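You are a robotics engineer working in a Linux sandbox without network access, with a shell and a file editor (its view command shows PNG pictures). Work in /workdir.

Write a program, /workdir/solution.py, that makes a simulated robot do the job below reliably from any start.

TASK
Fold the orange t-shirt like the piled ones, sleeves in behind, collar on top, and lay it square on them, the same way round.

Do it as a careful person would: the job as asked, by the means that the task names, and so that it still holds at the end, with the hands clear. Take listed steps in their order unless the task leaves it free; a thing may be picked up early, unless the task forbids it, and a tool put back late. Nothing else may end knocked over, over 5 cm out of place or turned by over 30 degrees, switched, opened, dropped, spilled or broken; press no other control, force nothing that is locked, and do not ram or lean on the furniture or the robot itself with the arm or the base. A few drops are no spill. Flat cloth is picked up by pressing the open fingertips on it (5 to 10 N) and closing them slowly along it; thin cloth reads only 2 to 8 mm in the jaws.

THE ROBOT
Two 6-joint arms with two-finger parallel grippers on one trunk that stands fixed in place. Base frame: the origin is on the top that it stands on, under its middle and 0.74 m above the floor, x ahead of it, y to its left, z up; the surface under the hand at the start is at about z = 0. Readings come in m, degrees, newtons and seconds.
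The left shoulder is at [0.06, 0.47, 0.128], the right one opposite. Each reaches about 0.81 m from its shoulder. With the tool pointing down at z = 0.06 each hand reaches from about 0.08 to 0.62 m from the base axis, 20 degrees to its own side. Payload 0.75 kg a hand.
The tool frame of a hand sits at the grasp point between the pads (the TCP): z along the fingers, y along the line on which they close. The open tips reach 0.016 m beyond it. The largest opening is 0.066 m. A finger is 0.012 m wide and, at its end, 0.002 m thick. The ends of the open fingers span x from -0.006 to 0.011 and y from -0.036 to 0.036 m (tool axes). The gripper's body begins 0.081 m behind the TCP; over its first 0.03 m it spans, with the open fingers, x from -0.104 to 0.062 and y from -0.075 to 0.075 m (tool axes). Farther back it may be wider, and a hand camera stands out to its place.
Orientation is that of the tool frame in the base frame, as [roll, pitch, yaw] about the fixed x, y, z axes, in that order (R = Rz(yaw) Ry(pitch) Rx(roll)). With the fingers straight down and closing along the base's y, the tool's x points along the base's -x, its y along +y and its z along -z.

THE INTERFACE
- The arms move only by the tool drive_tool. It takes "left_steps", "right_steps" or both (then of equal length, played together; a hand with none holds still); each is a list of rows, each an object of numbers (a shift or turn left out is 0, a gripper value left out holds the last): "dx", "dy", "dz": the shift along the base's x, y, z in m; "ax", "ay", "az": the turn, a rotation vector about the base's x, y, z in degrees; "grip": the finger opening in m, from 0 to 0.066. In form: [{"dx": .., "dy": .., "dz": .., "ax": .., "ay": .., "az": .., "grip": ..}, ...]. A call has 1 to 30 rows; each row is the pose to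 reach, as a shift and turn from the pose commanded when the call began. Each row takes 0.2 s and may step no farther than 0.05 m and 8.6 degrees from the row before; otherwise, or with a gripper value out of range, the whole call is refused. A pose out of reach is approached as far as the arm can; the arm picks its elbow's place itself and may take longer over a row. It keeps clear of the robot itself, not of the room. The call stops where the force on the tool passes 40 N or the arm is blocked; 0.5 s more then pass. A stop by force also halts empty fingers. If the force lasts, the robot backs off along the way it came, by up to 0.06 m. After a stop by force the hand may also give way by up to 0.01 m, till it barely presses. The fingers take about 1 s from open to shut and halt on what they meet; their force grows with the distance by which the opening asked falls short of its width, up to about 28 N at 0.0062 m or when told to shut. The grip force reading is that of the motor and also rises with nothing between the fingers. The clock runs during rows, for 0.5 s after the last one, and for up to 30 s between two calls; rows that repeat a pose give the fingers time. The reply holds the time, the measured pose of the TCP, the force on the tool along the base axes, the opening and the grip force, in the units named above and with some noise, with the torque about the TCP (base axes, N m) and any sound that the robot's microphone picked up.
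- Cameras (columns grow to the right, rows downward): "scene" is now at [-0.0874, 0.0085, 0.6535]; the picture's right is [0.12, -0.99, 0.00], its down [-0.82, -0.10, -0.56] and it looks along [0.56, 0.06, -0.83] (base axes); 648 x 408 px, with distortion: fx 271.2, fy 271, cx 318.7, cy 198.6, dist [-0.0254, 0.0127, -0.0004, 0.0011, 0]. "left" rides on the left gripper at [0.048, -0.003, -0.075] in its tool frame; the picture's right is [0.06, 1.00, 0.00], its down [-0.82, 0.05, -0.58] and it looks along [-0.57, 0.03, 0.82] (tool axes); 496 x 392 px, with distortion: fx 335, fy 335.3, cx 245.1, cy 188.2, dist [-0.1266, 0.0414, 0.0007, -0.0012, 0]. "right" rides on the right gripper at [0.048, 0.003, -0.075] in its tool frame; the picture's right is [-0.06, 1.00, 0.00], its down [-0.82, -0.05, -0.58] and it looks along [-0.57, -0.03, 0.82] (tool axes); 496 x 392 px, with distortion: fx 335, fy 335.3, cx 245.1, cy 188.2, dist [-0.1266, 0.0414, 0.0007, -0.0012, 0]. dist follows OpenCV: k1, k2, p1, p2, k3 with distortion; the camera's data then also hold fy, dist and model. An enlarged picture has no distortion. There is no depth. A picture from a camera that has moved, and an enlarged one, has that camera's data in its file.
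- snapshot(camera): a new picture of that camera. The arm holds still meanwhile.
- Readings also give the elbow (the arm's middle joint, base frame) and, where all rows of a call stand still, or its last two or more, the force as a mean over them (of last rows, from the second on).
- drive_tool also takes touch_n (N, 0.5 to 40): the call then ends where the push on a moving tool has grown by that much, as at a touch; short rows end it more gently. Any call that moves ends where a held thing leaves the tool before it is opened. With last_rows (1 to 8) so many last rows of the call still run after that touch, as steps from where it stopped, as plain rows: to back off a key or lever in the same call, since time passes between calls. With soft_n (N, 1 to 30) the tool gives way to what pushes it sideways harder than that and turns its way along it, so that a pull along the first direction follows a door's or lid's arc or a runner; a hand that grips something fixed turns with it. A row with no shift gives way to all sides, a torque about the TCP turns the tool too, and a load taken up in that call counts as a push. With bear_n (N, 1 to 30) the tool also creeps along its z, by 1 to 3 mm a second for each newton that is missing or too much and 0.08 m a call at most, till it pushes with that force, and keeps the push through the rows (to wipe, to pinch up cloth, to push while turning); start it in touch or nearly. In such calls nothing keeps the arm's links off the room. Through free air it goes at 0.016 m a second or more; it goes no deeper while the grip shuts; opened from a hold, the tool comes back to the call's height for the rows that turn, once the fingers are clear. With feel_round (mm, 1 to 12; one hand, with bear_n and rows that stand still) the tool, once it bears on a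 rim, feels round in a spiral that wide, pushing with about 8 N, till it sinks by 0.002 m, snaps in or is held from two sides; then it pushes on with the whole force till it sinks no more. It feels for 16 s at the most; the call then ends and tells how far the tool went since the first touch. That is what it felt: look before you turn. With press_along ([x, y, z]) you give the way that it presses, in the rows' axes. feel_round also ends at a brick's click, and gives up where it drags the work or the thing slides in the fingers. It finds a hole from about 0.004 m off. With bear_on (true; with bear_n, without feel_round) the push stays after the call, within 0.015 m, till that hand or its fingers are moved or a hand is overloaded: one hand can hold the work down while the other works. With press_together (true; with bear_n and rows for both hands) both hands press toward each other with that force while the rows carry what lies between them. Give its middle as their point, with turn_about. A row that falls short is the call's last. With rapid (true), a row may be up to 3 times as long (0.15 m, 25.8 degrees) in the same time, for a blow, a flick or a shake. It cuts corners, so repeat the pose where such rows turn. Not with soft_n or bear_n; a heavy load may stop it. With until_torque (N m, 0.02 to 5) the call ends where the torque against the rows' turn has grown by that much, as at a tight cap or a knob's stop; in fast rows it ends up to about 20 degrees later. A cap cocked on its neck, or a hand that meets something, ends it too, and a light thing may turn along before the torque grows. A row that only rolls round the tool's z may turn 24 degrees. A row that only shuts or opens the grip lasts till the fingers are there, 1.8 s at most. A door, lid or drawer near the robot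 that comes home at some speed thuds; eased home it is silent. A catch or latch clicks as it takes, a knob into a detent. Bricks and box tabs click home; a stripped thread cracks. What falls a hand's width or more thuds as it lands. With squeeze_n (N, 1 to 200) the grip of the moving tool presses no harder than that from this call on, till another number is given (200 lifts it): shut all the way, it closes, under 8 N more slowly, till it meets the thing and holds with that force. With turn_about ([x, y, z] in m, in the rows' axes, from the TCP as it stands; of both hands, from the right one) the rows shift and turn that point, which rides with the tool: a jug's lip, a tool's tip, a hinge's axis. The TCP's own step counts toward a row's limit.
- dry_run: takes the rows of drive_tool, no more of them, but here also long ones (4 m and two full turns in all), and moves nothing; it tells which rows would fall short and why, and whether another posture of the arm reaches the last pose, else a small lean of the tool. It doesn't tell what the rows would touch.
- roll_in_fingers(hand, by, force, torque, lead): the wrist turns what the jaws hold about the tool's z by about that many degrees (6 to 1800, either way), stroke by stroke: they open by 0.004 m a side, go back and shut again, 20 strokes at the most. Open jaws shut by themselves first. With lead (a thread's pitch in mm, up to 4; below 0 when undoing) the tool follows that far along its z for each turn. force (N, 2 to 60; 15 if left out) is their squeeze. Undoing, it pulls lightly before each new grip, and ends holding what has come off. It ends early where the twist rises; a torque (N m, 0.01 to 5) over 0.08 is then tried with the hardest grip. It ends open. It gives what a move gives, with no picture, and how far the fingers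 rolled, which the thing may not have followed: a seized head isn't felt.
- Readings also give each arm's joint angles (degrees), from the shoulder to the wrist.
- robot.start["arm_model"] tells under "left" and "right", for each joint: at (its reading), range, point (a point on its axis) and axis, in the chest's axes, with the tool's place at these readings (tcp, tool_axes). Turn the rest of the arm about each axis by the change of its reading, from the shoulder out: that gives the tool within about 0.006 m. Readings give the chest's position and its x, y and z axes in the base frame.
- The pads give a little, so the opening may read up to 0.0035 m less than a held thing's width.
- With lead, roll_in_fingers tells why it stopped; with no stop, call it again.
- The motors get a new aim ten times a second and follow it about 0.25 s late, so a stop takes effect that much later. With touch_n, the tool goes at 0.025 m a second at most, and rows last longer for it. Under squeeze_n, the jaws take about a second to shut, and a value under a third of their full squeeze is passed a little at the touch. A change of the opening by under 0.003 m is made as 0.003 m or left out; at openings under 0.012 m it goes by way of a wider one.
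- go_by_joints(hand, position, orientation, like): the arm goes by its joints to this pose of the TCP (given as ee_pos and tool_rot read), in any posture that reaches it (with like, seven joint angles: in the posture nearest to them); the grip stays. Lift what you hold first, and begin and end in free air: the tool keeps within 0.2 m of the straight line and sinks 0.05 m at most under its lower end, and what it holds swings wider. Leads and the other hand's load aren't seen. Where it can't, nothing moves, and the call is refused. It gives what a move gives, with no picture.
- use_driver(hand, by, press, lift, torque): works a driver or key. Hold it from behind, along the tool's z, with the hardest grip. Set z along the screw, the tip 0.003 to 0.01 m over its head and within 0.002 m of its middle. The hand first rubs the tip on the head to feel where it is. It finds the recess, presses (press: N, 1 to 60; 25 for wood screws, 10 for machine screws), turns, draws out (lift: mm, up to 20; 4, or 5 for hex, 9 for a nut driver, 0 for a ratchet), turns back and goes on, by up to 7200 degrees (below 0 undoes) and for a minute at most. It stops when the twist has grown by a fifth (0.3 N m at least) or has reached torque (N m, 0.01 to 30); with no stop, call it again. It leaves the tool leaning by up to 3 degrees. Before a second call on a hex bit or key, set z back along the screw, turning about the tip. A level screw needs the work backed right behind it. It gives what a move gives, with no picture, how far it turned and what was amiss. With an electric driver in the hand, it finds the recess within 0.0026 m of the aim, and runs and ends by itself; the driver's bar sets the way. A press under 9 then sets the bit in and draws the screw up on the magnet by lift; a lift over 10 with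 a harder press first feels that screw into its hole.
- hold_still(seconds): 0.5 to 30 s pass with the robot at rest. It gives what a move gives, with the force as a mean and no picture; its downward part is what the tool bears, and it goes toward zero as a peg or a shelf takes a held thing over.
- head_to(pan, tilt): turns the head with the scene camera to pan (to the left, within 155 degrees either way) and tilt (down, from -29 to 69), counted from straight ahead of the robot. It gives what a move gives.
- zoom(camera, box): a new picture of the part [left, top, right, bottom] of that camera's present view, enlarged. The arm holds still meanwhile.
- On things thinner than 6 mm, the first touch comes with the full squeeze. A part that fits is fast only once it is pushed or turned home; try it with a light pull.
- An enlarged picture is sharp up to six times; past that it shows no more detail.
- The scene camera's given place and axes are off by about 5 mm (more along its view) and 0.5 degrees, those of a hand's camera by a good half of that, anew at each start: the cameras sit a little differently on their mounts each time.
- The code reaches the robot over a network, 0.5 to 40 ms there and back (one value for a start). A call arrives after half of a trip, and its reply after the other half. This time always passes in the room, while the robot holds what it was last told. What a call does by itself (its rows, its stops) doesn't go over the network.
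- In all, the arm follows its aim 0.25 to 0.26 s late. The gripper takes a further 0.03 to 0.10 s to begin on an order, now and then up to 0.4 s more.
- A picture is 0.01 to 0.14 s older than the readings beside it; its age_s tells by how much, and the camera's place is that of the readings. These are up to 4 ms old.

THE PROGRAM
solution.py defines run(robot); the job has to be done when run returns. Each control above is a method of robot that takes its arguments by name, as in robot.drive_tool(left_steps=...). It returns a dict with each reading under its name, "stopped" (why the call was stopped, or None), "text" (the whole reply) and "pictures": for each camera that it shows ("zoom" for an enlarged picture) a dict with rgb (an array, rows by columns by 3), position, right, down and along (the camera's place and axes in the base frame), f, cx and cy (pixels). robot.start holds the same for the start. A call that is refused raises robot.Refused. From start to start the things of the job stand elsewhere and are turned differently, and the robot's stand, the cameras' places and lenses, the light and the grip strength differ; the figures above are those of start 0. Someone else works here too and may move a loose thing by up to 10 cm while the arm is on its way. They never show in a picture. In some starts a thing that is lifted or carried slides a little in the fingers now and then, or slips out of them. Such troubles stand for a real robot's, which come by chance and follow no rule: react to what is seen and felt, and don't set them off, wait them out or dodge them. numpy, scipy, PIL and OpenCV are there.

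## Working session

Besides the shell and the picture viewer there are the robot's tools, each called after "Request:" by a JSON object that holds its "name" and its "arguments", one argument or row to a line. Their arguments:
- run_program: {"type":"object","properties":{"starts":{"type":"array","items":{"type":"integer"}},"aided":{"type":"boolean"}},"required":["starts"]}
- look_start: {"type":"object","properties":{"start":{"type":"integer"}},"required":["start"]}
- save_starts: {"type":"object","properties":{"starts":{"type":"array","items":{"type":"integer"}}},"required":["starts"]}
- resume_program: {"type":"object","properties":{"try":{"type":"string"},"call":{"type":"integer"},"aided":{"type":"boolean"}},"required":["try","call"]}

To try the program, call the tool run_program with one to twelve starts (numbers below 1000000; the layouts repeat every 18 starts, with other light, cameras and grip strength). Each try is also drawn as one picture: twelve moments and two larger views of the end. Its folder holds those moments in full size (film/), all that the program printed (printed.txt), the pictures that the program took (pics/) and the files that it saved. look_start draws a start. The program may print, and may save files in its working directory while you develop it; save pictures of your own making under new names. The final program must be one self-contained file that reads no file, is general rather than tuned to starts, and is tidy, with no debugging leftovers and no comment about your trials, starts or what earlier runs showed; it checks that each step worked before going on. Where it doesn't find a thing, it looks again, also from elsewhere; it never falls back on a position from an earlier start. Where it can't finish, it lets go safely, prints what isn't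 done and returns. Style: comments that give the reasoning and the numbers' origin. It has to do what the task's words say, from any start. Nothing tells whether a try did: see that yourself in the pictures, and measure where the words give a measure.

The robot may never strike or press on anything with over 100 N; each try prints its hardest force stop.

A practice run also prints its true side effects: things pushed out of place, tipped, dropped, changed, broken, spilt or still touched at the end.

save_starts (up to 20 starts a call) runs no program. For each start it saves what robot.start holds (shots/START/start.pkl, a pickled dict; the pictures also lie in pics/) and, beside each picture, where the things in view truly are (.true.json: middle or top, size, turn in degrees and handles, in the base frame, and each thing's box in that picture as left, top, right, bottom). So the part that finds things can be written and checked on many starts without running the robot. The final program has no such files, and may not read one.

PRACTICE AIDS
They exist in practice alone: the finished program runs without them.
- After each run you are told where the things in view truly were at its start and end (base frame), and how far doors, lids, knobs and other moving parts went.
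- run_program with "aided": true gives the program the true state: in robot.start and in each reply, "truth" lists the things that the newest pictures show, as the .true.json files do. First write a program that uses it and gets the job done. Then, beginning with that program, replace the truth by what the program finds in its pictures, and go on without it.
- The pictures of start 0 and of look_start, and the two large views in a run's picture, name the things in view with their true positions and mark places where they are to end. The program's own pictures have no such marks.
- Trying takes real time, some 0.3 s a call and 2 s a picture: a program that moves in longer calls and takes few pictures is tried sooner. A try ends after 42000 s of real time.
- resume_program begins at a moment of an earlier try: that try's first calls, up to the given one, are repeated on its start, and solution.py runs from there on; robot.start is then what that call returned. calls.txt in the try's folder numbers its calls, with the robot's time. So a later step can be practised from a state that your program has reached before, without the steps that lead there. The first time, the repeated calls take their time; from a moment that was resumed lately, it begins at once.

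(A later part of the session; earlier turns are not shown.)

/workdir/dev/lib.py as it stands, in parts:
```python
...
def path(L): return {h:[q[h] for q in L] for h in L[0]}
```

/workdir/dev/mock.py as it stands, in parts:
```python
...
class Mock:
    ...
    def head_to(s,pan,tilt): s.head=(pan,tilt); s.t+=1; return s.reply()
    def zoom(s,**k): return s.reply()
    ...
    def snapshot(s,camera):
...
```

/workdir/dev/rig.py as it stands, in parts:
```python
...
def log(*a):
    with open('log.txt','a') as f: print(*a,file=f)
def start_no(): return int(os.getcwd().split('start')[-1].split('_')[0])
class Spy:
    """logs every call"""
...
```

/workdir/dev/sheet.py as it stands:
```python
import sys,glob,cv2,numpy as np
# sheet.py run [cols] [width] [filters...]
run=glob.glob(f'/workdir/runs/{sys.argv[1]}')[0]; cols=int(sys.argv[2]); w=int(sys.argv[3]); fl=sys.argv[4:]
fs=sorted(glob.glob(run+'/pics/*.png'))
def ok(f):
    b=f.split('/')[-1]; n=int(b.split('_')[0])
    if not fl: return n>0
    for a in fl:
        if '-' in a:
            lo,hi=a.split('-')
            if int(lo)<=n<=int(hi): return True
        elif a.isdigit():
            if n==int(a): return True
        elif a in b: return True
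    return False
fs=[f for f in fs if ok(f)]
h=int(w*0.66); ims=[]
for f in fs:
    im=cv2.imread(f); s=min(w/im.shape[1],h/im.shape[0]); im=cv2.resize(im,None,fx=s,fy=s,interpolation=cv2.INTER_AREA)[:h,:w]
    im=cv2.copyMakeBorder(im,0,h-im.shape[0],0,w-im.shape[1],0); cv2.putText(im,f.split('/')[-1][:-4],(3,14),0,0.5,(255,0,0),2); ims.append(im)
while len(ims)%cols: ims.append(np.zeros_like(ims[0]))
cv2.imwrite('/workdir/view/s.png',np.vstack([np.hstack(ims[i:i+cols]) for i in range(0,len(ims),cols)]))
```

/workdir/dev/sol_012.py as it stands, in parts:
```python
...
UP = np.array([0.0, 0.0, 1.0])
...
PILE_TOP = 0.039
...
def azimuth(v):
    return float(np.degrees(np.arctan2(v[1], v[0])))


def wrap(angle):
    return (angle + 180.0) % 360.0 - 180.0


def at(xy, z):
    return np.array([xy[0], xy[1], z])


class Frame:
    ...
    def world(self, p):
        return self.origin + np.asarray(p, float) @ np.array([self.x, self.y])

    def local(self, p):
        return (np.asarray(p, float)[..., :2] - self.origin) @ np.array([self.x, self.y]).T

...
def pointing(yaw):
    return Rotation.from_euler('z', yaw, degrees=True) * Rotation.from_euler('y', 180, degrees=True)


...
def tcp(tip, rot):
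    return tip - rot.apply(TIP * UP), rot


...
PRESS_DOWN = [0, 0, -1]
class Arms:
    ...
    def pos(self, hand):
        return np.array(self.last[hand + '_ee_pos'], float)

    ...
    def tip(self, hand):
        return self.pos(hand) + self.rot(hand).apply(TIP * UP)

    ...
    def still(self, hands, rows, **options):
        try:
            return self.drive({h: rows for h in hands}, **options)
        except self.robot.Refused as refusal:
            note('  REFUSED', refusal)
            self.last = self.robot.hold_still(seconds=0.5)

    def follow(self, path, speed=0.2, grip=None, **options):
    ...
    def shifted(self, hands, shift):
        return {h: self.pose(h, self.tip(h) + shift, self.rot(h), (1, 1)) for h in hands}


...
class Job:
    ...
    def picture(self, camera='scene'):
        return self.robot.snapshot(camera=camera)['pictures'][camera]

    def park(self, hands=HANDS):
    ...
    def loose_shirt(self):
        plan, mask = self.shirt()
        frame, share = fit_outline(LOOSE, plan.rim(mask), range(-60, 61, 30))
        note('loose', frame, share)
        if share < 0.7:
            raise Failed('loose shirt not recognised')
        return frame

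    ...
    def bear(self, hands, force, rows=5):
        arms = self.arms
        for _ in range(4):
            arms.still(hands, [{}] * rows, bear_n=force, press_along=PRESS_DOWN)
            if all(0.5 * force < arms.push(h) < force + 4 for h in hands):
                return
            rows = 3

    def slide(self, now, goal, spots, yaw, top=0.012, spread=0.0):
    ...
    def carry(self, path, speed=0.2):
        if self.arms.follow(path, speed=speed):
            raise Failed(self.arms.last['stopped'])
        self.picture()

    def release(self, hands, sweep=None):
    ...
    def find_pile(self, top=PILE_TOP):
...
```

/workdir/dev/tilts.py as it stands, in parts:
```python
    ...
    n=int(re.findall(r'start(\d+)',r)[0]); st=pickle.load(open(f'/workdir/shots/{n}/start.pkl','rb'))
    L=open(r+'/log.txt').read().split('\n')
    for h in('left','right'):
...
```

```bash
cd /workdir; for d in runs/00[5-9]_* runs/01*; do [ -f $d/log.txt ] || continue; grep -H -E 'stopped|left the|slip|MISSED|Failed:' $d/log.txt | grep -v 'force on the tool' | sed 's/runs\///; s/\/log.txt//' | cut -c1-260; done | head -70; echo; cat runs/012_start3/printed.txt | tail -20; head -30 runs/012_start3/calls.txt
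```

```text
006_start6:spread  t=26.9 (866s) stopped in row 8 (left hand): the held thing left the tool; the commanded pose is now the measured one L [328 198 238] Fz -1.3 w 0.0/25 | R [ 296 -120  188] Fz -0.7 w 1.1/30
007_start1:sol.Failed: shoulder
007_start13: 38 first_side.carry       t=49.2 (1744s) L [314  50  81] Fz -0.6 w 0.0/17 stopped in row 4 (left hand): the held thing left the tool; the commanded pose is now the measured one
007_start13:      > left joints allow a turn about the tool's z of: [220.0, -120.0] stopped in row 4 (left hand): the held thing left the tool; the commanded pose is now the measured one
007_start13:    raise Failed(self.arms.last['stopped'])
007_start13:sol.Failed: stopped in row 4 (left hand): the held thing left the tool; the commanded pose is now the measured one
007_start17: 32 first_side.carry       t=49.8 (1693s) L [210 312 424] Fz 1.4 w 0.0/20 | R [ 208 -310  437] Fz 1.0 w 2.7/25 stopped in row 9 (left hand): the held thing left the tool; the commanded pose is now the measured one
007_start17:      > left joints allow a turn about the tool's z of: [130.0, -210.0] right joints allow a turn about the tool's z of: [30.0, -320.0] stopped in row 9 (left hand): the held thing left the tool; the commanded pose is now the measured one
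007_start17:    raise Failed(self.arms.last['stopped'])
007_start17:sol.Failed: stopped in row 9 (left hand): the held thing left the tool; the commanded pose is now the measured one
007_start3:sol.Failed: missed
008_start1:sol.Failed: shoulder
008_start13:sol.Failed: missed
008_start17:sol.Failed: shoulder
008_start2:sol.Failed: shoulder
008_start3:sol.Failed: shoulder
008_start8:sol.Failed: out of reach
008_start9:sol.Failed: shoulder
009_start17:sol.Failed: no shirt
009_start3:sol.Failed: missed
009_start8:sol.Failed: missed
009_start9:sol.Failed: missed
010_start0:sol.Failed: missed
010_start1:sol.Failed: missed
010_start10:sol.Failed: missed
010_start17:sol.Failed: missed
010_start2:sol.Failed: missed
010_start4:sol.Failed: missed
010_start6:sol.Failed: missed
010_start8:sol.Failed: missed
010_start9:sol.Failed: missed
012_start0: 34 first_side.grasp       t=41.4 (1200s) R [310 -87  19] Fz 3.1 w 18.5/0 stopped in row 1 (right hand): the held thing left the tool; the commanded pose is now the measured one
012_start0:sol_012.Failed: not flat
012_start1:sol_012.Failed: not flat
012_start13:sol_012.Failed: pile
012_start17: 28 first_side.grasp       t=44.1 (1626s) R [332 -79  23] Fz 0.7 w 19.8/0 stopped in row 1 (right hand): the held thing left the tool; the commanded pose is now the measured one
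012_start2:  MISSED ['right']
012_start2:  MISSED ['right']
012_start2:  MISSED ['right']
012_start2:sol_012.Failed: missed
012_start3: 39 first_side.carry       t=51.1 (1570s) L [342 153 324] Fz -1.5 w 1.8/34 | R [ 328 -148  155] Fz -1.6 w 0.0/0 stopped in row 7 (right hand): the held thing left the tool; the commanded pose is now the measured one
012_start3:    raise Failed(self.arms.last['stopped'])
012_start3:sol_012.Failed: stopped in row 7 (right hand): the held thing left the tool; the commanded pose is now the measured one
012_start4:  MISSED ['left']
012_start4:  MISSED ['left']
012_start4:  MISSED ['left']
012_start4:  MISSED ['left']
012_start4:sol_012.Failed: missed
012_start5: 54 first_side.carry       t=72.9 (1683s) L [336 181 362] Fz -2.0 w 2.0/24 | R [ 335 -186  220] Fz -1.2 w 0.0/0 stopped in row 10 (right hand): the held thing left the tool; the commanded pose is now the measured one
012_start5:    raise Failed(self.arms.last['stopped'])
012_start5:sol_012.Failed: stopped in row 10 (right hand): the held thing left the tool; the commanded pose is now the measured one
012_start6:  MISSED ['right']
012_start6:sol_012.Failed: not flat
012_start8:sol_012.Failed: out of reach
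012_start9:  MISSED ['right']
012_start9: 39 first_side.grasp       t=44.5 (1379s) R [322 -92  35] Fz -1.2 w 0.0/21 stopped in row 1 (right hand): the held thing left the tool; the commanded pose is now the measured one

1 3.0 s drive_tool
2 4.4 s head_to
3 4.4 s snapshot
4 6.0 s head_to
5 6.0 s snapshot
6 9.1 s drive_tool
7 10.1 s drive_tool
8 11.7 s drive_tool
9 14.6 s drive_tool
10 18.3 s drive_tool
11 18.3 s snapshot
12 21.9 s drive_tool
13 21.9 s snapshot
14 23.1 s drive_tool
15 23.1 s snapshot
16 24.5 s drive_tool
17 25.4 s drive_tool
18 26.7 s drive_tool
19 27.9 s drive_tool
20 27.9 s snapshot
21 28.8 s drive_tool
22 30.9 s drive_tool
23 31.0 s snapshot
24 33.5 s drive_tool
25 33.5 s snapshot
26 36.3 s drive_tool
27 36.3 s snapshot
28 37.2 s drive_tool
29 37.3 s snapshot
30 38.2 s drive_tool
```

```bash
cd /workdir; python - <<'E'
import glob,re
for d in sorted(glob.glob('runs/010_*')+glob.glob('runs/012_*')):
    L=[l for l in open(d+'/log.txt') if not l.startswith('      >')]
    out=[]
    for i,l in enumerate(L):
        m=re.match(r'\s*\d+ (\w+)\.(grasp|pinch) ',l)
        if m and i+1<len(L) and not re.match(r'\s*\d+ (\w+)\.(grasp|pinch|bear) ',L[i+1]):
            w=re.findall(r'([LR]) \[[^\]]*\] Fz (\S+) w (\S+)',l)
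            if all(float(x[2].split('/')[0])<12 for x in w): out.append(m[1][:3]+':'+','.join(f'{a}{c}(F{b})' for a,b,c in w))
    print(d[5:],' '.join(out))
E
```

```text
010_start0 fir:R2.2/28(F5.4) sle:L0.0/20(F5.7)
010_start1 fir:R2.6/27(F5.5) sle:L2.2/27(F8.2) sec:L2.3/27(F7.6),R2.3/28(F5.8) hal:L0.0/21(F6.7),R0.0/22(F5.3)
010_start10 fir:R2.4/26(F7.5) sle:L2.2/26(F4.8) sec:L1.9/25(F5.6),R2.2/26(F6.7) hal:L2.2/26(F6.5),R0.0/20(F6.2)
010_start11 
010_start17 fir:R0.0/19(F8.5)
010_start2 fir:R2.2/33(F6.1) sle:L2.2/33(F5.8) sec:L2.2/33(F4.0),R1.9/33(F8.1) hal:L0.0/26(F4.8),R0.0/26(F4.3)
010_start3 fir:R3.8/33(F10.1) sle:L2.2/33(F3.4) sec:L2.0/33(F8.0),R2.2/32(F5.8) hal:L2.3/33(F5.8),R2.9/33(F5.4) pla:L3.9/33(F7.3),R3.6/11(F6.1)
010_start4 fir:R2.6/33(F7.3) sle:L0.0/23(F6.3)
010_start6 fir:R3.4/33(F6.1) sle:L2.3/33(F8.0) sec:L3.0/33(F6.5),R0.0/24(F8.9)
010_start7 
010_start8 fir:R2.0/33(F4.8) sle:L2.6/32(F6.6) sec:L2.2/33(F3.7),R2.0/33(F7.7) hal:L0.0/25(F5.8),R2.2/33(F5.3)
010_start9 fir:R3.4/26(F4.6) sle:L2.3/26(F9.9) sec:L2.3/26(F4.1),R2.2/26(F5.7) hal:L3.4/26(F3.1),R3.0/26(F4.4) pla:L0.0/18(F12.2),R4.0/26(F6.2)
012_start0 fir:L2.0/28(F7.0) fir:R2.2/27(F7.5)
012_start1 fir:L2.2/27(F7.7) fir:R1.4/27(F7.7)
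012_start10 fir:L2.2/26(F2.4) fir:R2.7/10(F8.5) sle:L7.8/3(F8.4) sec:L3.0/9(F7.9),R3.0/8(F6.9) hal:L3.0/26(F6.1),R4.1/26(F9.7) pla:L7.0/17(F7.8),R8.4/17(F10.6)
012_start13 fir:L2.0/33(F3.2) fir:R2.0/33(F6.8) sec:L2.6/14(F7.6) hal:R3.6/10(F8.5)
012_start17 fir:L4.2/9(F6.6) fir:R3.0/4(F7.9) sec:R2.7/5(F8.5) hal:L3.8/24(F8.1),R4.2/25(F6.8) pla:L7.2/16(F7.6),R6.8/17(F9.1)
012_start2 fir:L2.6/5(F4.1) fir:R0.0/26(F10.8) fir:R0.0/25(F-1.8) fir:R0.0/25(F11.1) fir:R0.0/25(F-0.9) fir:R0.0/25(F9.0) fir:R0.0/25(F-1.3)
012_start3 fir:L2.0/33(F8.5) fir:R2.5/14(F8.5)
012_start4 fir:L3.0/14(F3.7) fir:R2.6/10(F8.1) sec:R3.0/8(F7.5) sec:L0.0/23(F-0.1) sec:L1.9/33(F7.7) hal:L4.4/8(F8.4) pla:R5.9/14(F6.6) pla:L0.0/25(F-2.5) pla:L0.0/26(F11.8) pla:L0.0/26(F-1.1) pla:L0.0/28(F13.7) pla:L0.0/28(F-1.6)
012_start5 fir:L2.1/23(F6.9) fir:R2.0/8(F9.3)
012_start6 fir:L2.3/33(F5.7) fir:R0.0/24(F10.7) fir:R0.0/24(F-2.1) fir:R2.7/14(F7.4)
012_start8 
012_start9 fir:L2.2/21(F8.1) fir:R0.0/21(F13.7) fir:R0.0/21(F-1.2) fir:R2.2/26(F8.5) sec:L1.2/26(F7.8),R2.3/26(F9.9) hal:L2.8/26(F8.2),R3.2/26(F11.9) pla:L7.2/9(F5.6)
```

```bash
cd /workdir; grep -H '  aim' runs/012_*/log.txt | sed 's/runs\/012_//; s/\/log.txt//' | grep -E 'far None|near None'; echo; grep -v '^      >' runs/012_start4/log.txt | sed -n '/second_side\|Shape/,$p' | grep -v -E 'shove|pile' | cut -c1-170 | head -150; ls runs/012_start4/pics/*.png | xargs -n1 basename | tr '\n' ' '
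```

```text
start4:  aim left far None near None tilt 0.0 along None
start4:  aim left far None near None tilt 0.0 along None
start4:  aim left far None near None tilt 0.0 along None
start4:  aim left far None near None tilt 0.0 along None
start9:  aim left far -0.0085 near None tilt 0.0 along None

Shape Frame([0.378 0.029], 2.1) length 0.689 widths 0.412 0.398 collar->low 0.158 ->high 0.254 notch 0.019 area 0.282
  sleeve sticks out 0.011424996241420368 at 0.1293899275198507
 46 grasp.aim              t=69.9 (2222s) L [583 310 144] Fz -1.9 w 38.9/0 | R [ 582 -316  151] Fz -1.0 w 38.9/0 
 47   [left]
 48   [right]
 49 grasp.aim              t=71.0 (2227s) L [595 280  54] Fz 1.6 w 38.9/0 | R [ 576 -310   60] Fz 0.7 w 38.9/0 
 50   [left]
  aim left far None near None tilt 0.0 along None
 51   [right]
  aim right far -0.013 near -0.014 tilt 0.6 along 0.012
 52 second_side.grasp      t=72.0 (2231s) L [612 264  49] Fz -0.5 w 38.9/0 | R [ 554 -284   31] Fz -0.5 w 38.9/0 
 53 second_side.grasp      t=72.9 (2246s) L [616 262  26] Fz 0.8 w 38.9/0 | R [ 557 -284   21] Fz 0.2 w 38.9/0 
 54 grasp.bear             t=74.2 (2275s) L [616 262  21] Fz 14.6 w 38.1/0 | R [ 558 -284   18] Fz 6.7 w 38.9/0 
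 55 grasp.bear             t=75.3 (2299s) L [616 262  21] Fz 7.2 w 38.5/0 | R [ 559 -284   18] Fz 7.6 w 39.2/1 
 56   [left]
 57   [right]
 58 second_side.grasp      t=76.5 (2325s) L [615 262  20] Fz 5.4 w 19.6/0 | R [ 558 -283   18] Fz 5.9 w 20.0/2 
 59 second_side.grasp      t=82.0 (2440s) L [614 256  21] Fz 7.8 w 0.0/23 | R [ 560 -282   19] Fz 8.1 w 3.0/8 
 60 second_side.grasp      t=82.7 (2454s) R [ 560 -282   19] Fz 7.5 w 3.0/8 
 61   [left]
 62   [right]
  MISSED ['left']
 63 second_side.grasp      t=83.5 (2472s) L [612 260  44] Fz -0.1 w 0.0/23 
 64 grasp.aim              t=84.6 (2499s) L [587 322 153] Fz 0.3 w 38.9/0 
 65   [left]
 66 grasp.aim              t=85.7 (2528s) L [590 290  73] Fz 2.0 w 38.9/0 
 67   [left]
  aim left far -0.006 near -0.004 tilt -1.1 along None
 68 second_side.grasp      t=86.8 (2556s) L [613 263  40] Fz -0.7 w 38.9/0 
 69 second_side.grasp      t=87.6 (2573s) L [615 262  26] Fz 0.6 w 38.9/0 
 70 grasp.bear             t=88.9 (2606s) L [616 262  24] Fz 12.6 w 38.5/0 
 71 grasp.bear             t=90.0 (2633s) L [615 262  24] Fz 7.9 w 38.5/0 
 72   [left]
 73 second_side.grasp      t=90.9 (2656s) L [616 264  22] Fz 11.0 w 19.2/0 
 74 second_side.grasp      t=92.0 (2682s) L [616 260  22] Fz 7.7 w 1.9/33 
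 75   [left]
  flap {'left': array([ 0.1763436 , -0.09176486]), 'right': array([ 0.09914094, -0.6263542 ])} {'left': np.float64(-95.44627695369707), 'right': 0.0} {'left': np.float64(
 76 second_side.carry      t=95.5 (2766s) L [329 246  53] Fz -0.5 w 1.5/33 | R [ 406 -288   40] Fz 0.3 w 2.6/7 
 77   [scene]
 78   [scene]
  widths [-0.12 -0.15 -0.18 -0.21 -0.24 -0.27 -0.3  -0.33 -0.36 -0.39 -0.42 -0.45
 -0.48 -0.51 -0.54 -0.57 -0.6 ] [0.314 0.313 0.314 0.312 0.313 0.303 0.306 0.305 0.307 0.307 0.307 0.307
 0.307 0.307 0.309 0.311 0.309]
  more {'left': 0.05869906858547069, 'right': 0.059484564875557325}
 79 second_side.carry      t=96.6 (2797s) L [272 241  37] Fz -0.4 w 1.5/33 | R [ 351 -289   37] Fz -0.6 w 2.6/7 
 80   [scene]
 81 second_side.release    t=97.9 (2835s) L [272 242  37] Fz -1.4 w 34.8/0 | R [ 350 -289   36] Fz -1.3 w 34.8/0 
 82 second_side.release    t=98.8 (2859s) L [271 244 104] Fz -1.3 w 34.8/0 | R [ 348 -291  105] Fz -1.7 w 34.8/0 
 83 second_side.park       t=103.2 (2869s) L [241 557 304] Fz -0.7 w 34.8/0 | R [ 243 -558  304] Fz -1.9 w 34.8/0 
 84   [scene]
Shape Frame([0.315 0.022], 4.0) length 0.692 widths 0.290 0.280 collar->low 0.159 ->high 0.131 notch 0.019 area 0.193
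 85 line_up.slide          t=105.4 (2877s) L [295 260  74] Fz -0.8 w 11.5/0 | R [ 328 -273   76] Fz -0.7 w 11.5/0 
 86 line_up.slide          t=106.3 (2887s) L [300 253  32] Fz 0.4 w 11.5/0 | R [ 338 -260   32] Fz 1.7 w 11.5/0 
 87 slide.bear             t=107.8 (2922s) L [300 254  25] Fz 1.8 w 11.5/0 | R [ 338 -260   26] Fz 1.1 w 11.5/0 
 88 slide.bear             t=108.9 (2949s) L [301 253  22] Fz 3.4 w 11.5/0 | R [ 339 -260   22] Fz 1.6 w 11.5/1 
 89 line_up.slide          t=111.9 (3028s) L [345 531  21] Fz 3.3 w 11.8/0 | R [318  12  22] Fz 3.6 w 11.5/0 
 90 slide.park             t=115.6 (3055s) L [245 564 296] Fz -1.1 w 11.5/0 | R [ 234 -553  301] Fz -2.8 w 11.5/0 
 91   [scene]
Shape Frame([0.324 0.294], -2.2) length 0.681 widths 0.294 0.277 collar->low 0.161 ->high 0.133 notch 0.018 area 0.189
 92 grasp.aim              t=119.0 (3063s) L [171 -47 151] Fz -1.3 w 38.5/0 | R [406 -68 151] Fz -1.5 w 38.5/0 
 93   [left]
 94   [right]
 95 grasp.aim              t=120.2 (3067s) L [173 -37  60] Fz -0.3 w 38.5/0 | R [406 -50  60] Fz 1.0 w 38.5/0 
 96   [left]
  aim left far 0.012 near 0.003 tilt 5.2 along 0.037
 97   [right]
  aim right far -0.002 near 0.002 tilt -2.3 along 0.002
 98 halve.grasp            t=121.0 (3073s) L [178 -27  35] Fz -0.8 w 38.5/0 | R [405 -46  48] Fz 0.9 w 38.5/0 
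 99 halve.grasp            t=121.9 (3090s) L [178 -26  23] Fz 0.7 w 38.5/0 | R [405 -47  22] Fz 7.8 w 38.9/1 
100 grasp.bear             t=123.2 (3123s) L [178 -28  20] Fz 7.3 w 38.9/1 | R [405 -47  22] Fz 7.5 w 38.9/1 
101   [left]
102   [right]
103 halve.grasp            t=125.0 (3174s) L [179 -28  21] Fz 6.3 w 19.6/2 | R [406 -47  21] Fz 8.5 w 20.0/0 
104 halve.grasp            t=130.6 (3320s) L [179 -29  22] Fz 8.7 w 4.4/8 | R [404 -44  23] Fz 7.4 w 3.7/33 
105 halve.grasp            t=131.3 (3340s) L [179 -29  22] Fz 8.4 w 4.4/8 
106   [left]
107   [right]
108 halve.carry            t=134.8 (3418s) L [ 179 -204  427] Fz -1.2 w 4.1/8 | R [ 404 -237  436] Fz -1.3 w 3.3/34 
109   [scene]
110   [scene]
  collar line 0.203 [ 0.004  0.01  -0.001 -0.02  -0.016 -0.01  -0.007 -0.008 -0.006 -0.005
 -0.     0.007 -0.005 -0.024 -0.018 -0.029 -0.079]
111 halve.carry            t=139.0 (3506s) L [176  71  79] Fz -1.1 w 4.1/8 | R [402  47  78] Fz -0.6 w 3.3/34 
112   [scene]
113   [left]
  collar line 0.196 [-0.014 -0.017 -0.011 -0.011 -0.011 -0.025]
114   [right]
  collar line 0.196 [0.01  0.009 0.004 0.001]
115 halve.carry            t=140.2 (3536s) L [182 100  42] Fz -0.1 w 4.4/8 | R [403  84  38] Fz 0.3 w 3.3/34 
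116   [scene]
117   [left]
118   [right]
119 halve.release          t=146.2 (3679s) L [182 102  42] Fz -0.4 w 35.2/0 | R [403  84  37] Fz 0.6 w 35.2/0 
120 halve.release          t=147.1 (3695s) L [183 100 107] Fz -1.3 w 35.2/0 | R [391  72  88] Fz -0.3 w 35.5/0 
121 halve.park             t=150.8 (3713s) L [240 556 309] Fz -2.0 w 35.2/0 | R [ 240 -559  321] Fz -1.3 w 35.5/0 
122   [scene]
Shape Frame([ 0.311 -0.028], 2.2) length 0.348 widths 0.293 0.327 collar->low 0.163 ->high 0.130 notch 0.018 area 0.101
123 aside.slide            t=153.8 (3720s) L [363  76  81] Fz -0.9 w 12.2/0 | R [ 256 -155   84] Fz 0.3 w 12.6/0 
124 aside.slide            t=154.7 (3726s) L [370  66  41] Fz 0.6 w 12.2/0 | R [ 258 -146   41] Fz 1.4 w 12.6/0 
125 slide.bear             t=156.4 (3758s) L [370  66  30] Fz 1.1 w 12.2/0 | R [ 258 -146   34] Fz 1.1 w 12.6/0 
126 slide.bear             t=157.5 (3784s) L [371  66  27] Fz 2.6 w 12.2/0 | R [ 258 -146   30] Fz 2.1 w 12.6/0 
127 aside.slide            t=160.9 (3883s) L [356 362  25] Fz 2.8 w 12.6/0 | R [286 129  26] Fz 6.9 w 12.6/0 
128 slide.park             t=164.8 (3914s) L [242 562 299] Fz -0.9 w 12.2/0 | R [ 235 -554  297] Fz -1.4 w 12.6/0 
130   [scene]
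133   [scene]
142   [scene]
151   [scene]
153   [scene]
Shape Frame([0.311 0.25 ], 14.5) length 0.343 widths 0.295 0.327 collar->low 0.163 ->high 0.132 notch 0.019 area 0.100
154 grasp.aim              t=210.5 (4020s) L [486 113 148] Fz -0.7 w 45.1/0 | R [128  24 144] Fz -0.6 w 44.8/0 
155   [left]
156   [right]
157 grasp.aim              t=211.7 (4024s) L [494 128  58] Fz 0.3 w 45.1/0 | R [163  56  59] Fz 1.6 w 44.8/0 
158   [left]
  aim left far None near None tilt 0.0 along None
159   [right]
  aim right far 0.004 near 0.003 tilt 0.6 along 0.018
160 place.grasp            t=212.9 (4036s) L [475 138  35] Fz -0.5 w 45.1/0 | R [218  73  44] Fz 0.7 w 44.8/0 
161 place.grasp            t=213.9 (4057s) L [475 134  26] Fz -0.5 w 45.1/0 | R [219  77  26] Fz 1.3 w 44.8/0 
162 grasp.bear             t=215.2 (4087s) L [475 134  21] Fz 4.7 w 44.8/0 | R [218  78  24] Fz 10.5 w 45.1/2 
163   [left]
164   [right]
165 place.grasp            t=216.6 (4122s) L [475 133  18] Fz 5.8 w 22.2/0 | R [219  78  22] Fz 6.3 w 22.6/1 
166 place.grasp            t=222.1 (4262s) L [475 132  16] Fz 6.4 w 0.0/25 | R [218  80  22] Fz 8.4 w 5.9/14 
167 place.grasp            t=222.8 (4277s) R [218  80  22] Fz 6.6 w 5.9/14 
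168   [left]
169   [right]
  MISSED ['left']
170 place.grasp            t=223.5 (4295s) L [473 135  36] Fz -2.5 w 0.0/25 
171 grasp.aim              t=224.7 (4320s) L [475  93 150] Fz -0.9 w 44.4/0 
172   [left]
173 grasp.aim              t=225.8 (4348s) L [490 127  71] Fz -0.4 w 44.4/0 
174   [left]
  aim left far None near None tilt 0.0 along None
175 place.grasp            t=226.7 (4373s) L [474 133  39] Fz 0.1 w 44.4/0 
176 place.grasp            t=227.4 (4392s) L [472 134  25] Fz -0.7 w 44.4/0 
177 grasp.bear             t=228.8 (4428s) L [472 133  22] Fz 5.1 w 44.0/0 
178   [left]
179 place.grasp            t=229.7 (4457s) L [471 131  18] Fz 0.1 w 22.9/0 
180 place.grasp            t=232.0 (4520s) L [472 130  14] Fz 11.8 w 0.0/26 
181   [left]
  MISSED ['left']
182 place.grasp            t=232.7 (4542s) L [472 132  33] Fz -1.1 w 0.0/26 
183 grasp.aim              t=233.8 (4575s) L [465  81 142] Fz -0.6 w 45.5/0 
184   [left]
185 grasp.aim              t=235.1 (4607s) L [482 122  71] Fz -0.5 w 45.5/0 
186   [left]
  aim left far None near None tilt 0.0 along None
187 place.grasp            t=236.0 (4638s) L [472 134  39] Fz -0.4 w 45.5/0 
188 place.grasp            t=236.8 (4662s) L [472 133  27] Fz -0.4 w 45.5/0 
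000_left.png 000_right.png 000_scene.png 003_scene.png 005_scene.png 014_scene.png 022_left.png 024_scene.png 026_right.png 028_right.png 033_right.png 038_right.png 041_scene.png 043_scene.png 047_scene.png 049_scene.png 054_scene.png 056_left.png 057_right.png 059_left.png 060_right.png 066_left.png 067_right.png 072_left.png 073_right.png 076_left.png 078_left.png 084_left.png 087_left.png 090_scene.png 091_scene.png 093_scene.png 098_scene.png 107_scene.png 109_left.png 110_right.png 112_left.png 113_right.png 118_left.png 119_right.png 124_left.png 125_right.png 127_scene.png 128_scene.png 130_scene.png 131_left.png 132_right.png 134_scene.png 135_left.png 136_right.png 141_scene.png 150_scene.png 153_scene.png 163_scene.png 173_scene.png 175_scene.png 177_left.png 178_right.png 180_left.png 181_right.png 185_left.png 186_right.png 191_left.png 192_right.png 195_left.png 197_left.png 202_left.png 205_left.png 208_left.png 210_left.png 215_left.png 219_left.png 221_scene.png 
```

```bash
cd /workdir; python dev/sheet.py 012_start4 4 440 54 56 59 66 72 98 141 175 177 180 185 191 195 197 202 221
```

```text
(no output)
```

View /workdir/view/s.png

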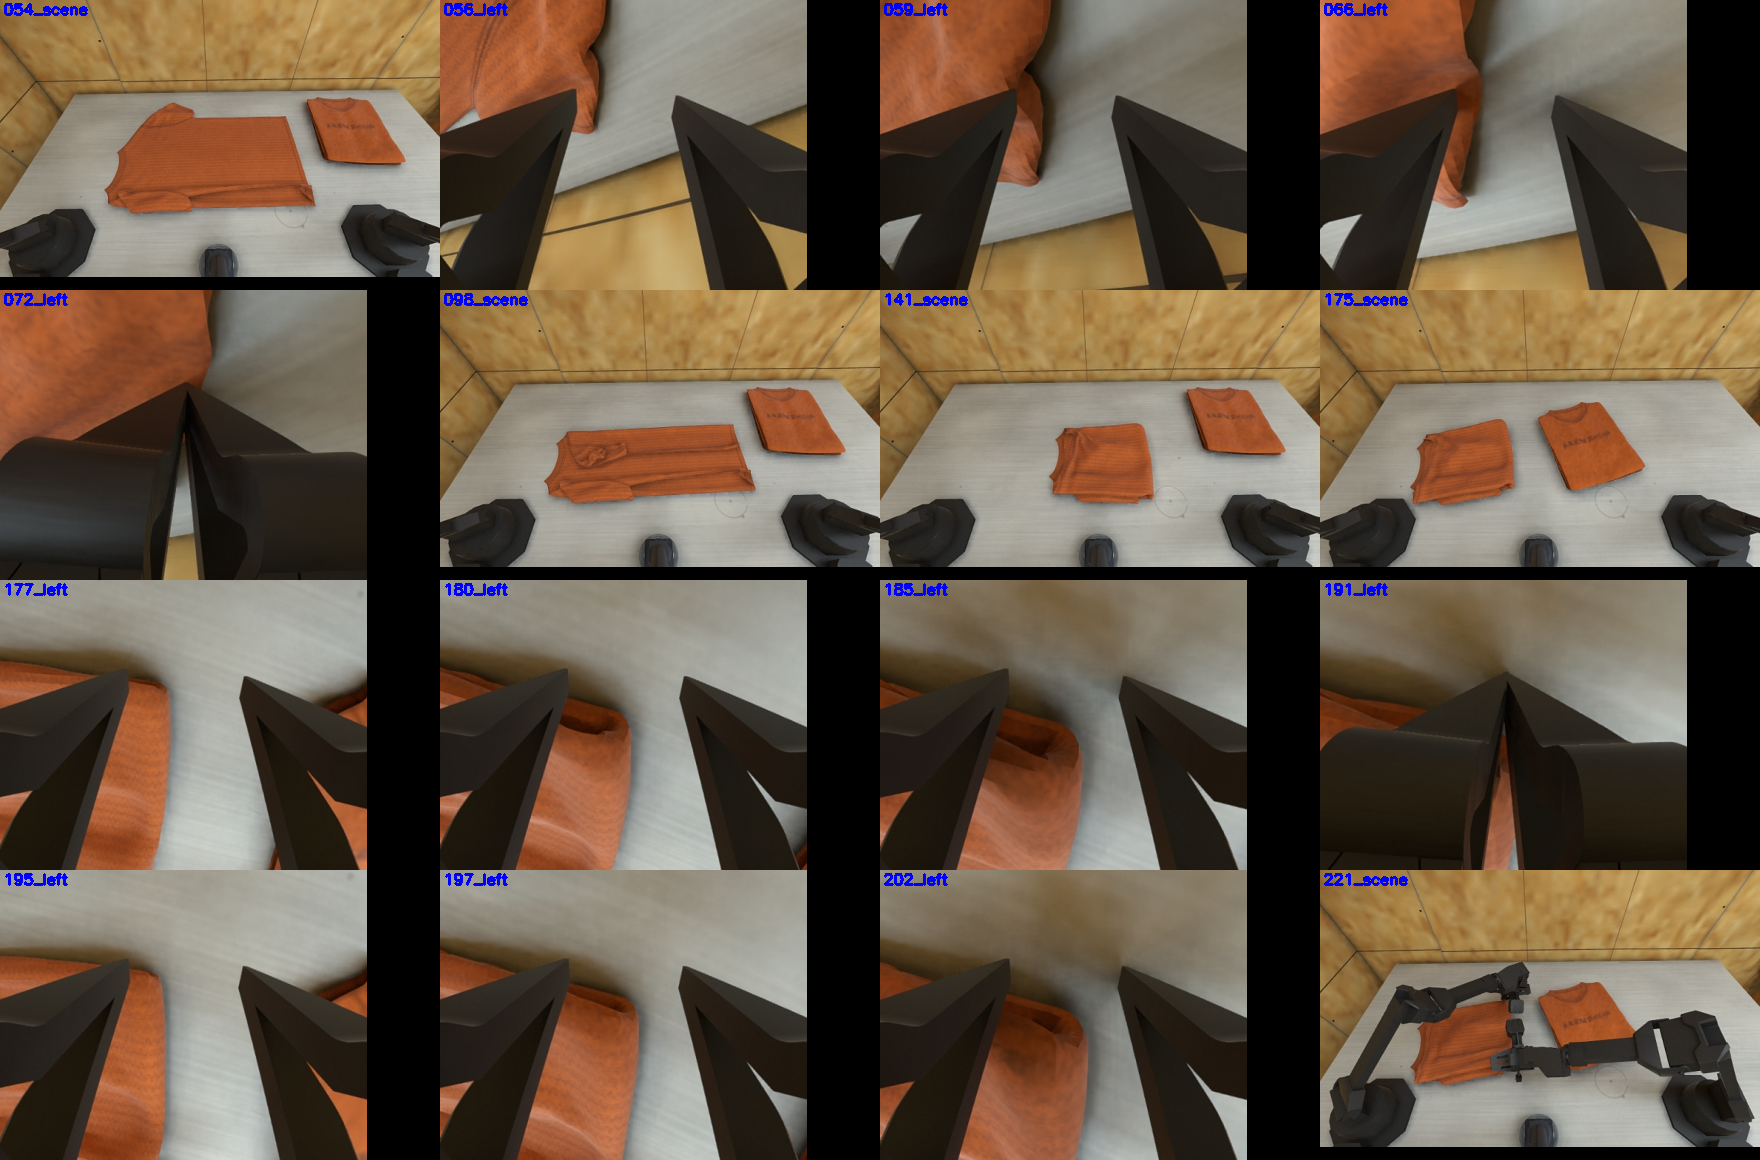

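```bash
cd /workdir; python - <<'E'
import cv2,glob,numpy as np
ims=[cv2.imread(glob.glob(f'runs/012_start{s}/pics/*zoom.png')[0]) for s in (17,9,10)]
print([i.shape for i in ims])
cv2.imwrite('view/s.png',np.hstack(ims))
E
ls runs/012_start9/film; cat runs/012_start9/printed.txt | tail
```

```text
[(411, 648, 3), (411, 648, 3), (411, 648, 3)]
00_0s.png
01_25s.png
02_61s.png
03_76s.png
04_100s.png
05_126s.png
06_160s.png
07_199s.png
08_224s.png
09_233s.png
10_258s.png
11_278s.png
```

View /workdir/view/s.png

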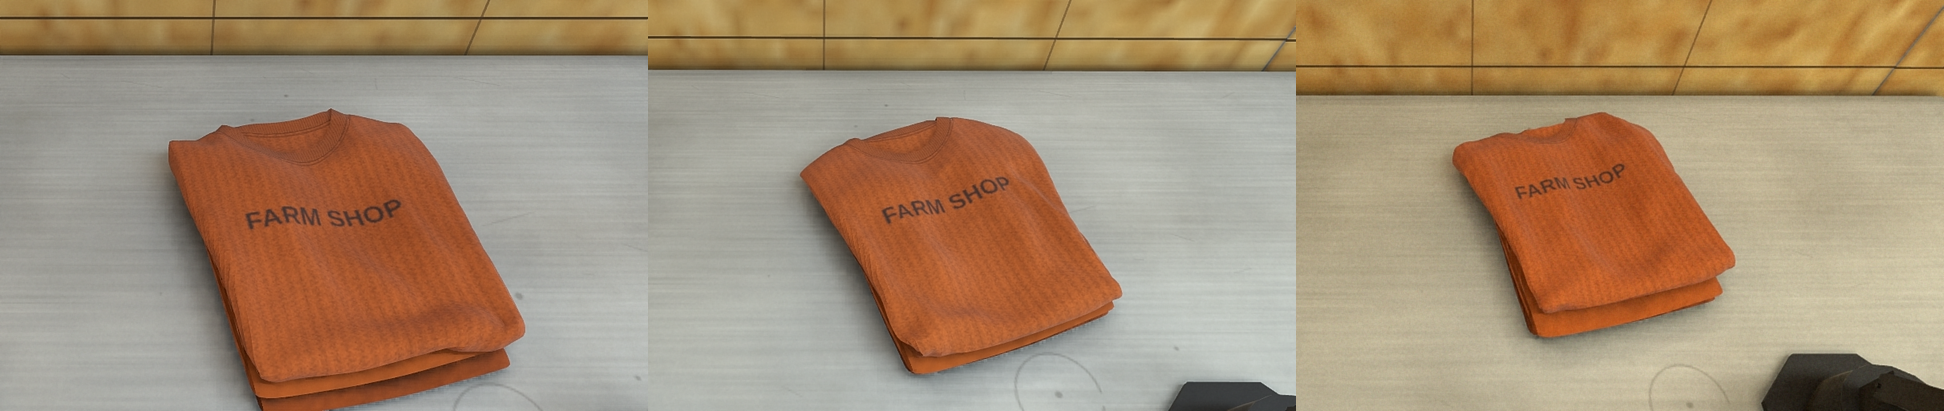

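View /workdir/runs/012_start9/film.png

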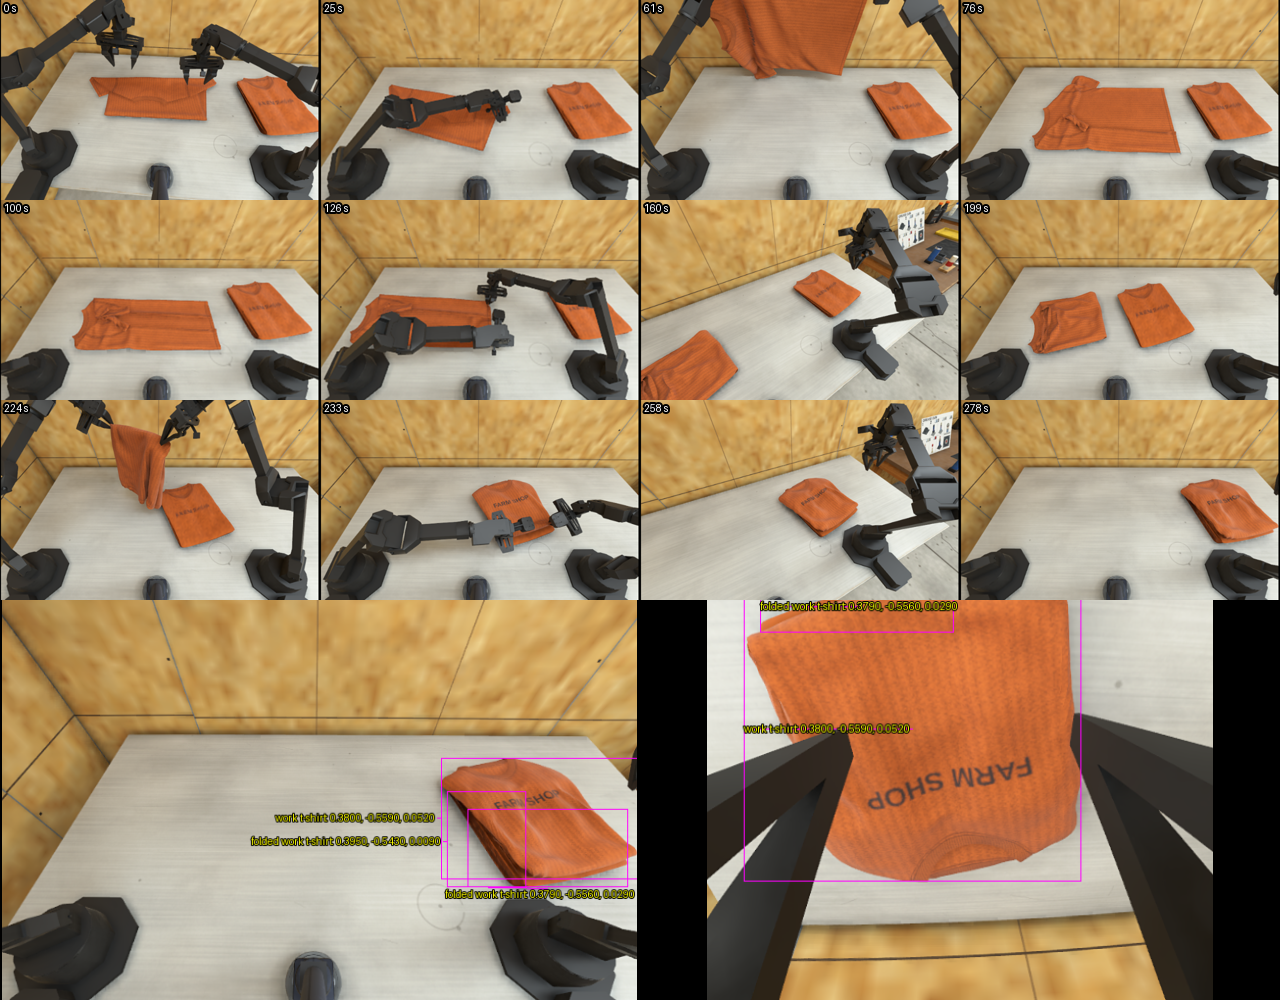

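```bash
cd /workdir; cat > solution.py <<'E'
import sys; sys.path.insert(0,'/workdir/dev')
import rig, sol_012 as sol, traceback, numpy as np
from sol_012 import *
# force bare, force cloth, opening, finger line (0: along pile y, 90: along pile x), speed
V={0:(5,5,0.066,0,0.12),1:(5,8,0.066,90,0.12),2:(8,12,0.066,0,0.12),3:(3,8,0.066,0,0.2),4:(8,8,0.066,90,0.07),6:(5,12,0.066,90,0.2),
   8:(5,5,0.066,90,0.07),9:(3,8,0.02,0,0.12),10:(8,16,0.066,90,0.12),13:(5,8,0.066,45,0.12),17:(5,12,0.066,0,0.07),7:(12,4,0.066,90,0.12)}
def truth(job,spy):
    spy.head_to(pan=0.6*azimuth(job.pile.origin),tilt=46); r=spy.snapshot(camera='scene')
    rig.log('TRUTH',[(t['centre'],t['yaw']+90) for t in sorted((t for t in r['truth'] if 'folded' in t['name']),key=lambda t:-t['centre'][2])],[t['centre'] for t in r['truth'] if 'folded' not in t['name']])
def drag(job,goal,top,force,opening,line,speed):
    arms,now=job.arms,job.pile
    pose=lambda fr,p,z:{'right':arms.pose('right',at(fr.world(p),z),pointing(fr.angle+line),(1,1))}
    arms.follow([{'right':(at(arms.pos('right'),max(0.16,arms.pos('right')[2])),None)},pose(now,(0,0),top+0.05)],speed=0.24,grip=opening)
    arms.follow([pose(now,(0,0),top+0.003)],speed=0.1)
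    job.bear(['right'],force)
    held,z=now.local(arms.tip('right')),arms.tip('right')[2]; turn=wrap(goal.angle-now.angle)
    rig.log('  drag',now,goal)
    arms.follow([pose(Frame(now.origin+f*(goal.origin-now.origin),now.angle+f*turn),held,z) for f in (0.25,0.5,0.75,1)],speed=speed,bear_n=force,press_along=PRESS_DOWN)
    arms.follow([arms.shifted(['right'],0.08*UP)])
    job.pile=goal; job.park(['right'])
def run(robot):
    n=rig.start_no(); sol.note=rig.log; fb,fc,opening,line,speed=V[n]; rig.log(V[n])
    spy=rig.Spy(robot); job=sol.Job(spy); arms=job.arms
    try:
        job.park(); home=job.find_pile(); loose=job.loose_shirt()
        job.slide(loose,Frame((0.34,0.17),0),{'left':(0.037,0.33),'right':(0.035,0.019)},loose.angle)
        work=Frame((0.39,-0.2),12)
        for goal in (work,home,Frame((0.37,-0.2),0)):
            drag(job,goal,PILE_TOP,fb,opening,line,speed); truth(job,spy); job.find_pile()
        loose=job.loose_shirt(); spot=loose.world((0.03,-0.03))
        arms.follow([{'right':tcp(at(spot,0.06),pointing(90))}],speed=0.24,grip=0.066)
        arms.follow([{'right':tcp(at(spot,0.008),pointing(90))}]); job.bear(['right'],9)
        arms.still(['right'],[{'grip':0.0}],bear_n=9,press_along=PRESS_DOWN)
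        job.carry([{'right':tcp(at(spot,0.1),pointing(90))},{'right':tcp(at((0.37,-0.15),0.13),pointing(90))},{'right':tcp(at((0.37,-0.40),0.07),pointing(90))}])
        job.release(['right']); job.park(['right']); truth(job,spy)
        drag(job,Frame((0.38,-0.40),-8),0.055,fc,opening,line,speed); truth(job,spy)
    except Exception:
        rig.log(traceback.format_exc()); job.picture()
E
cp solution.py dev/wrap_013.py
```

```text
(no output)
```

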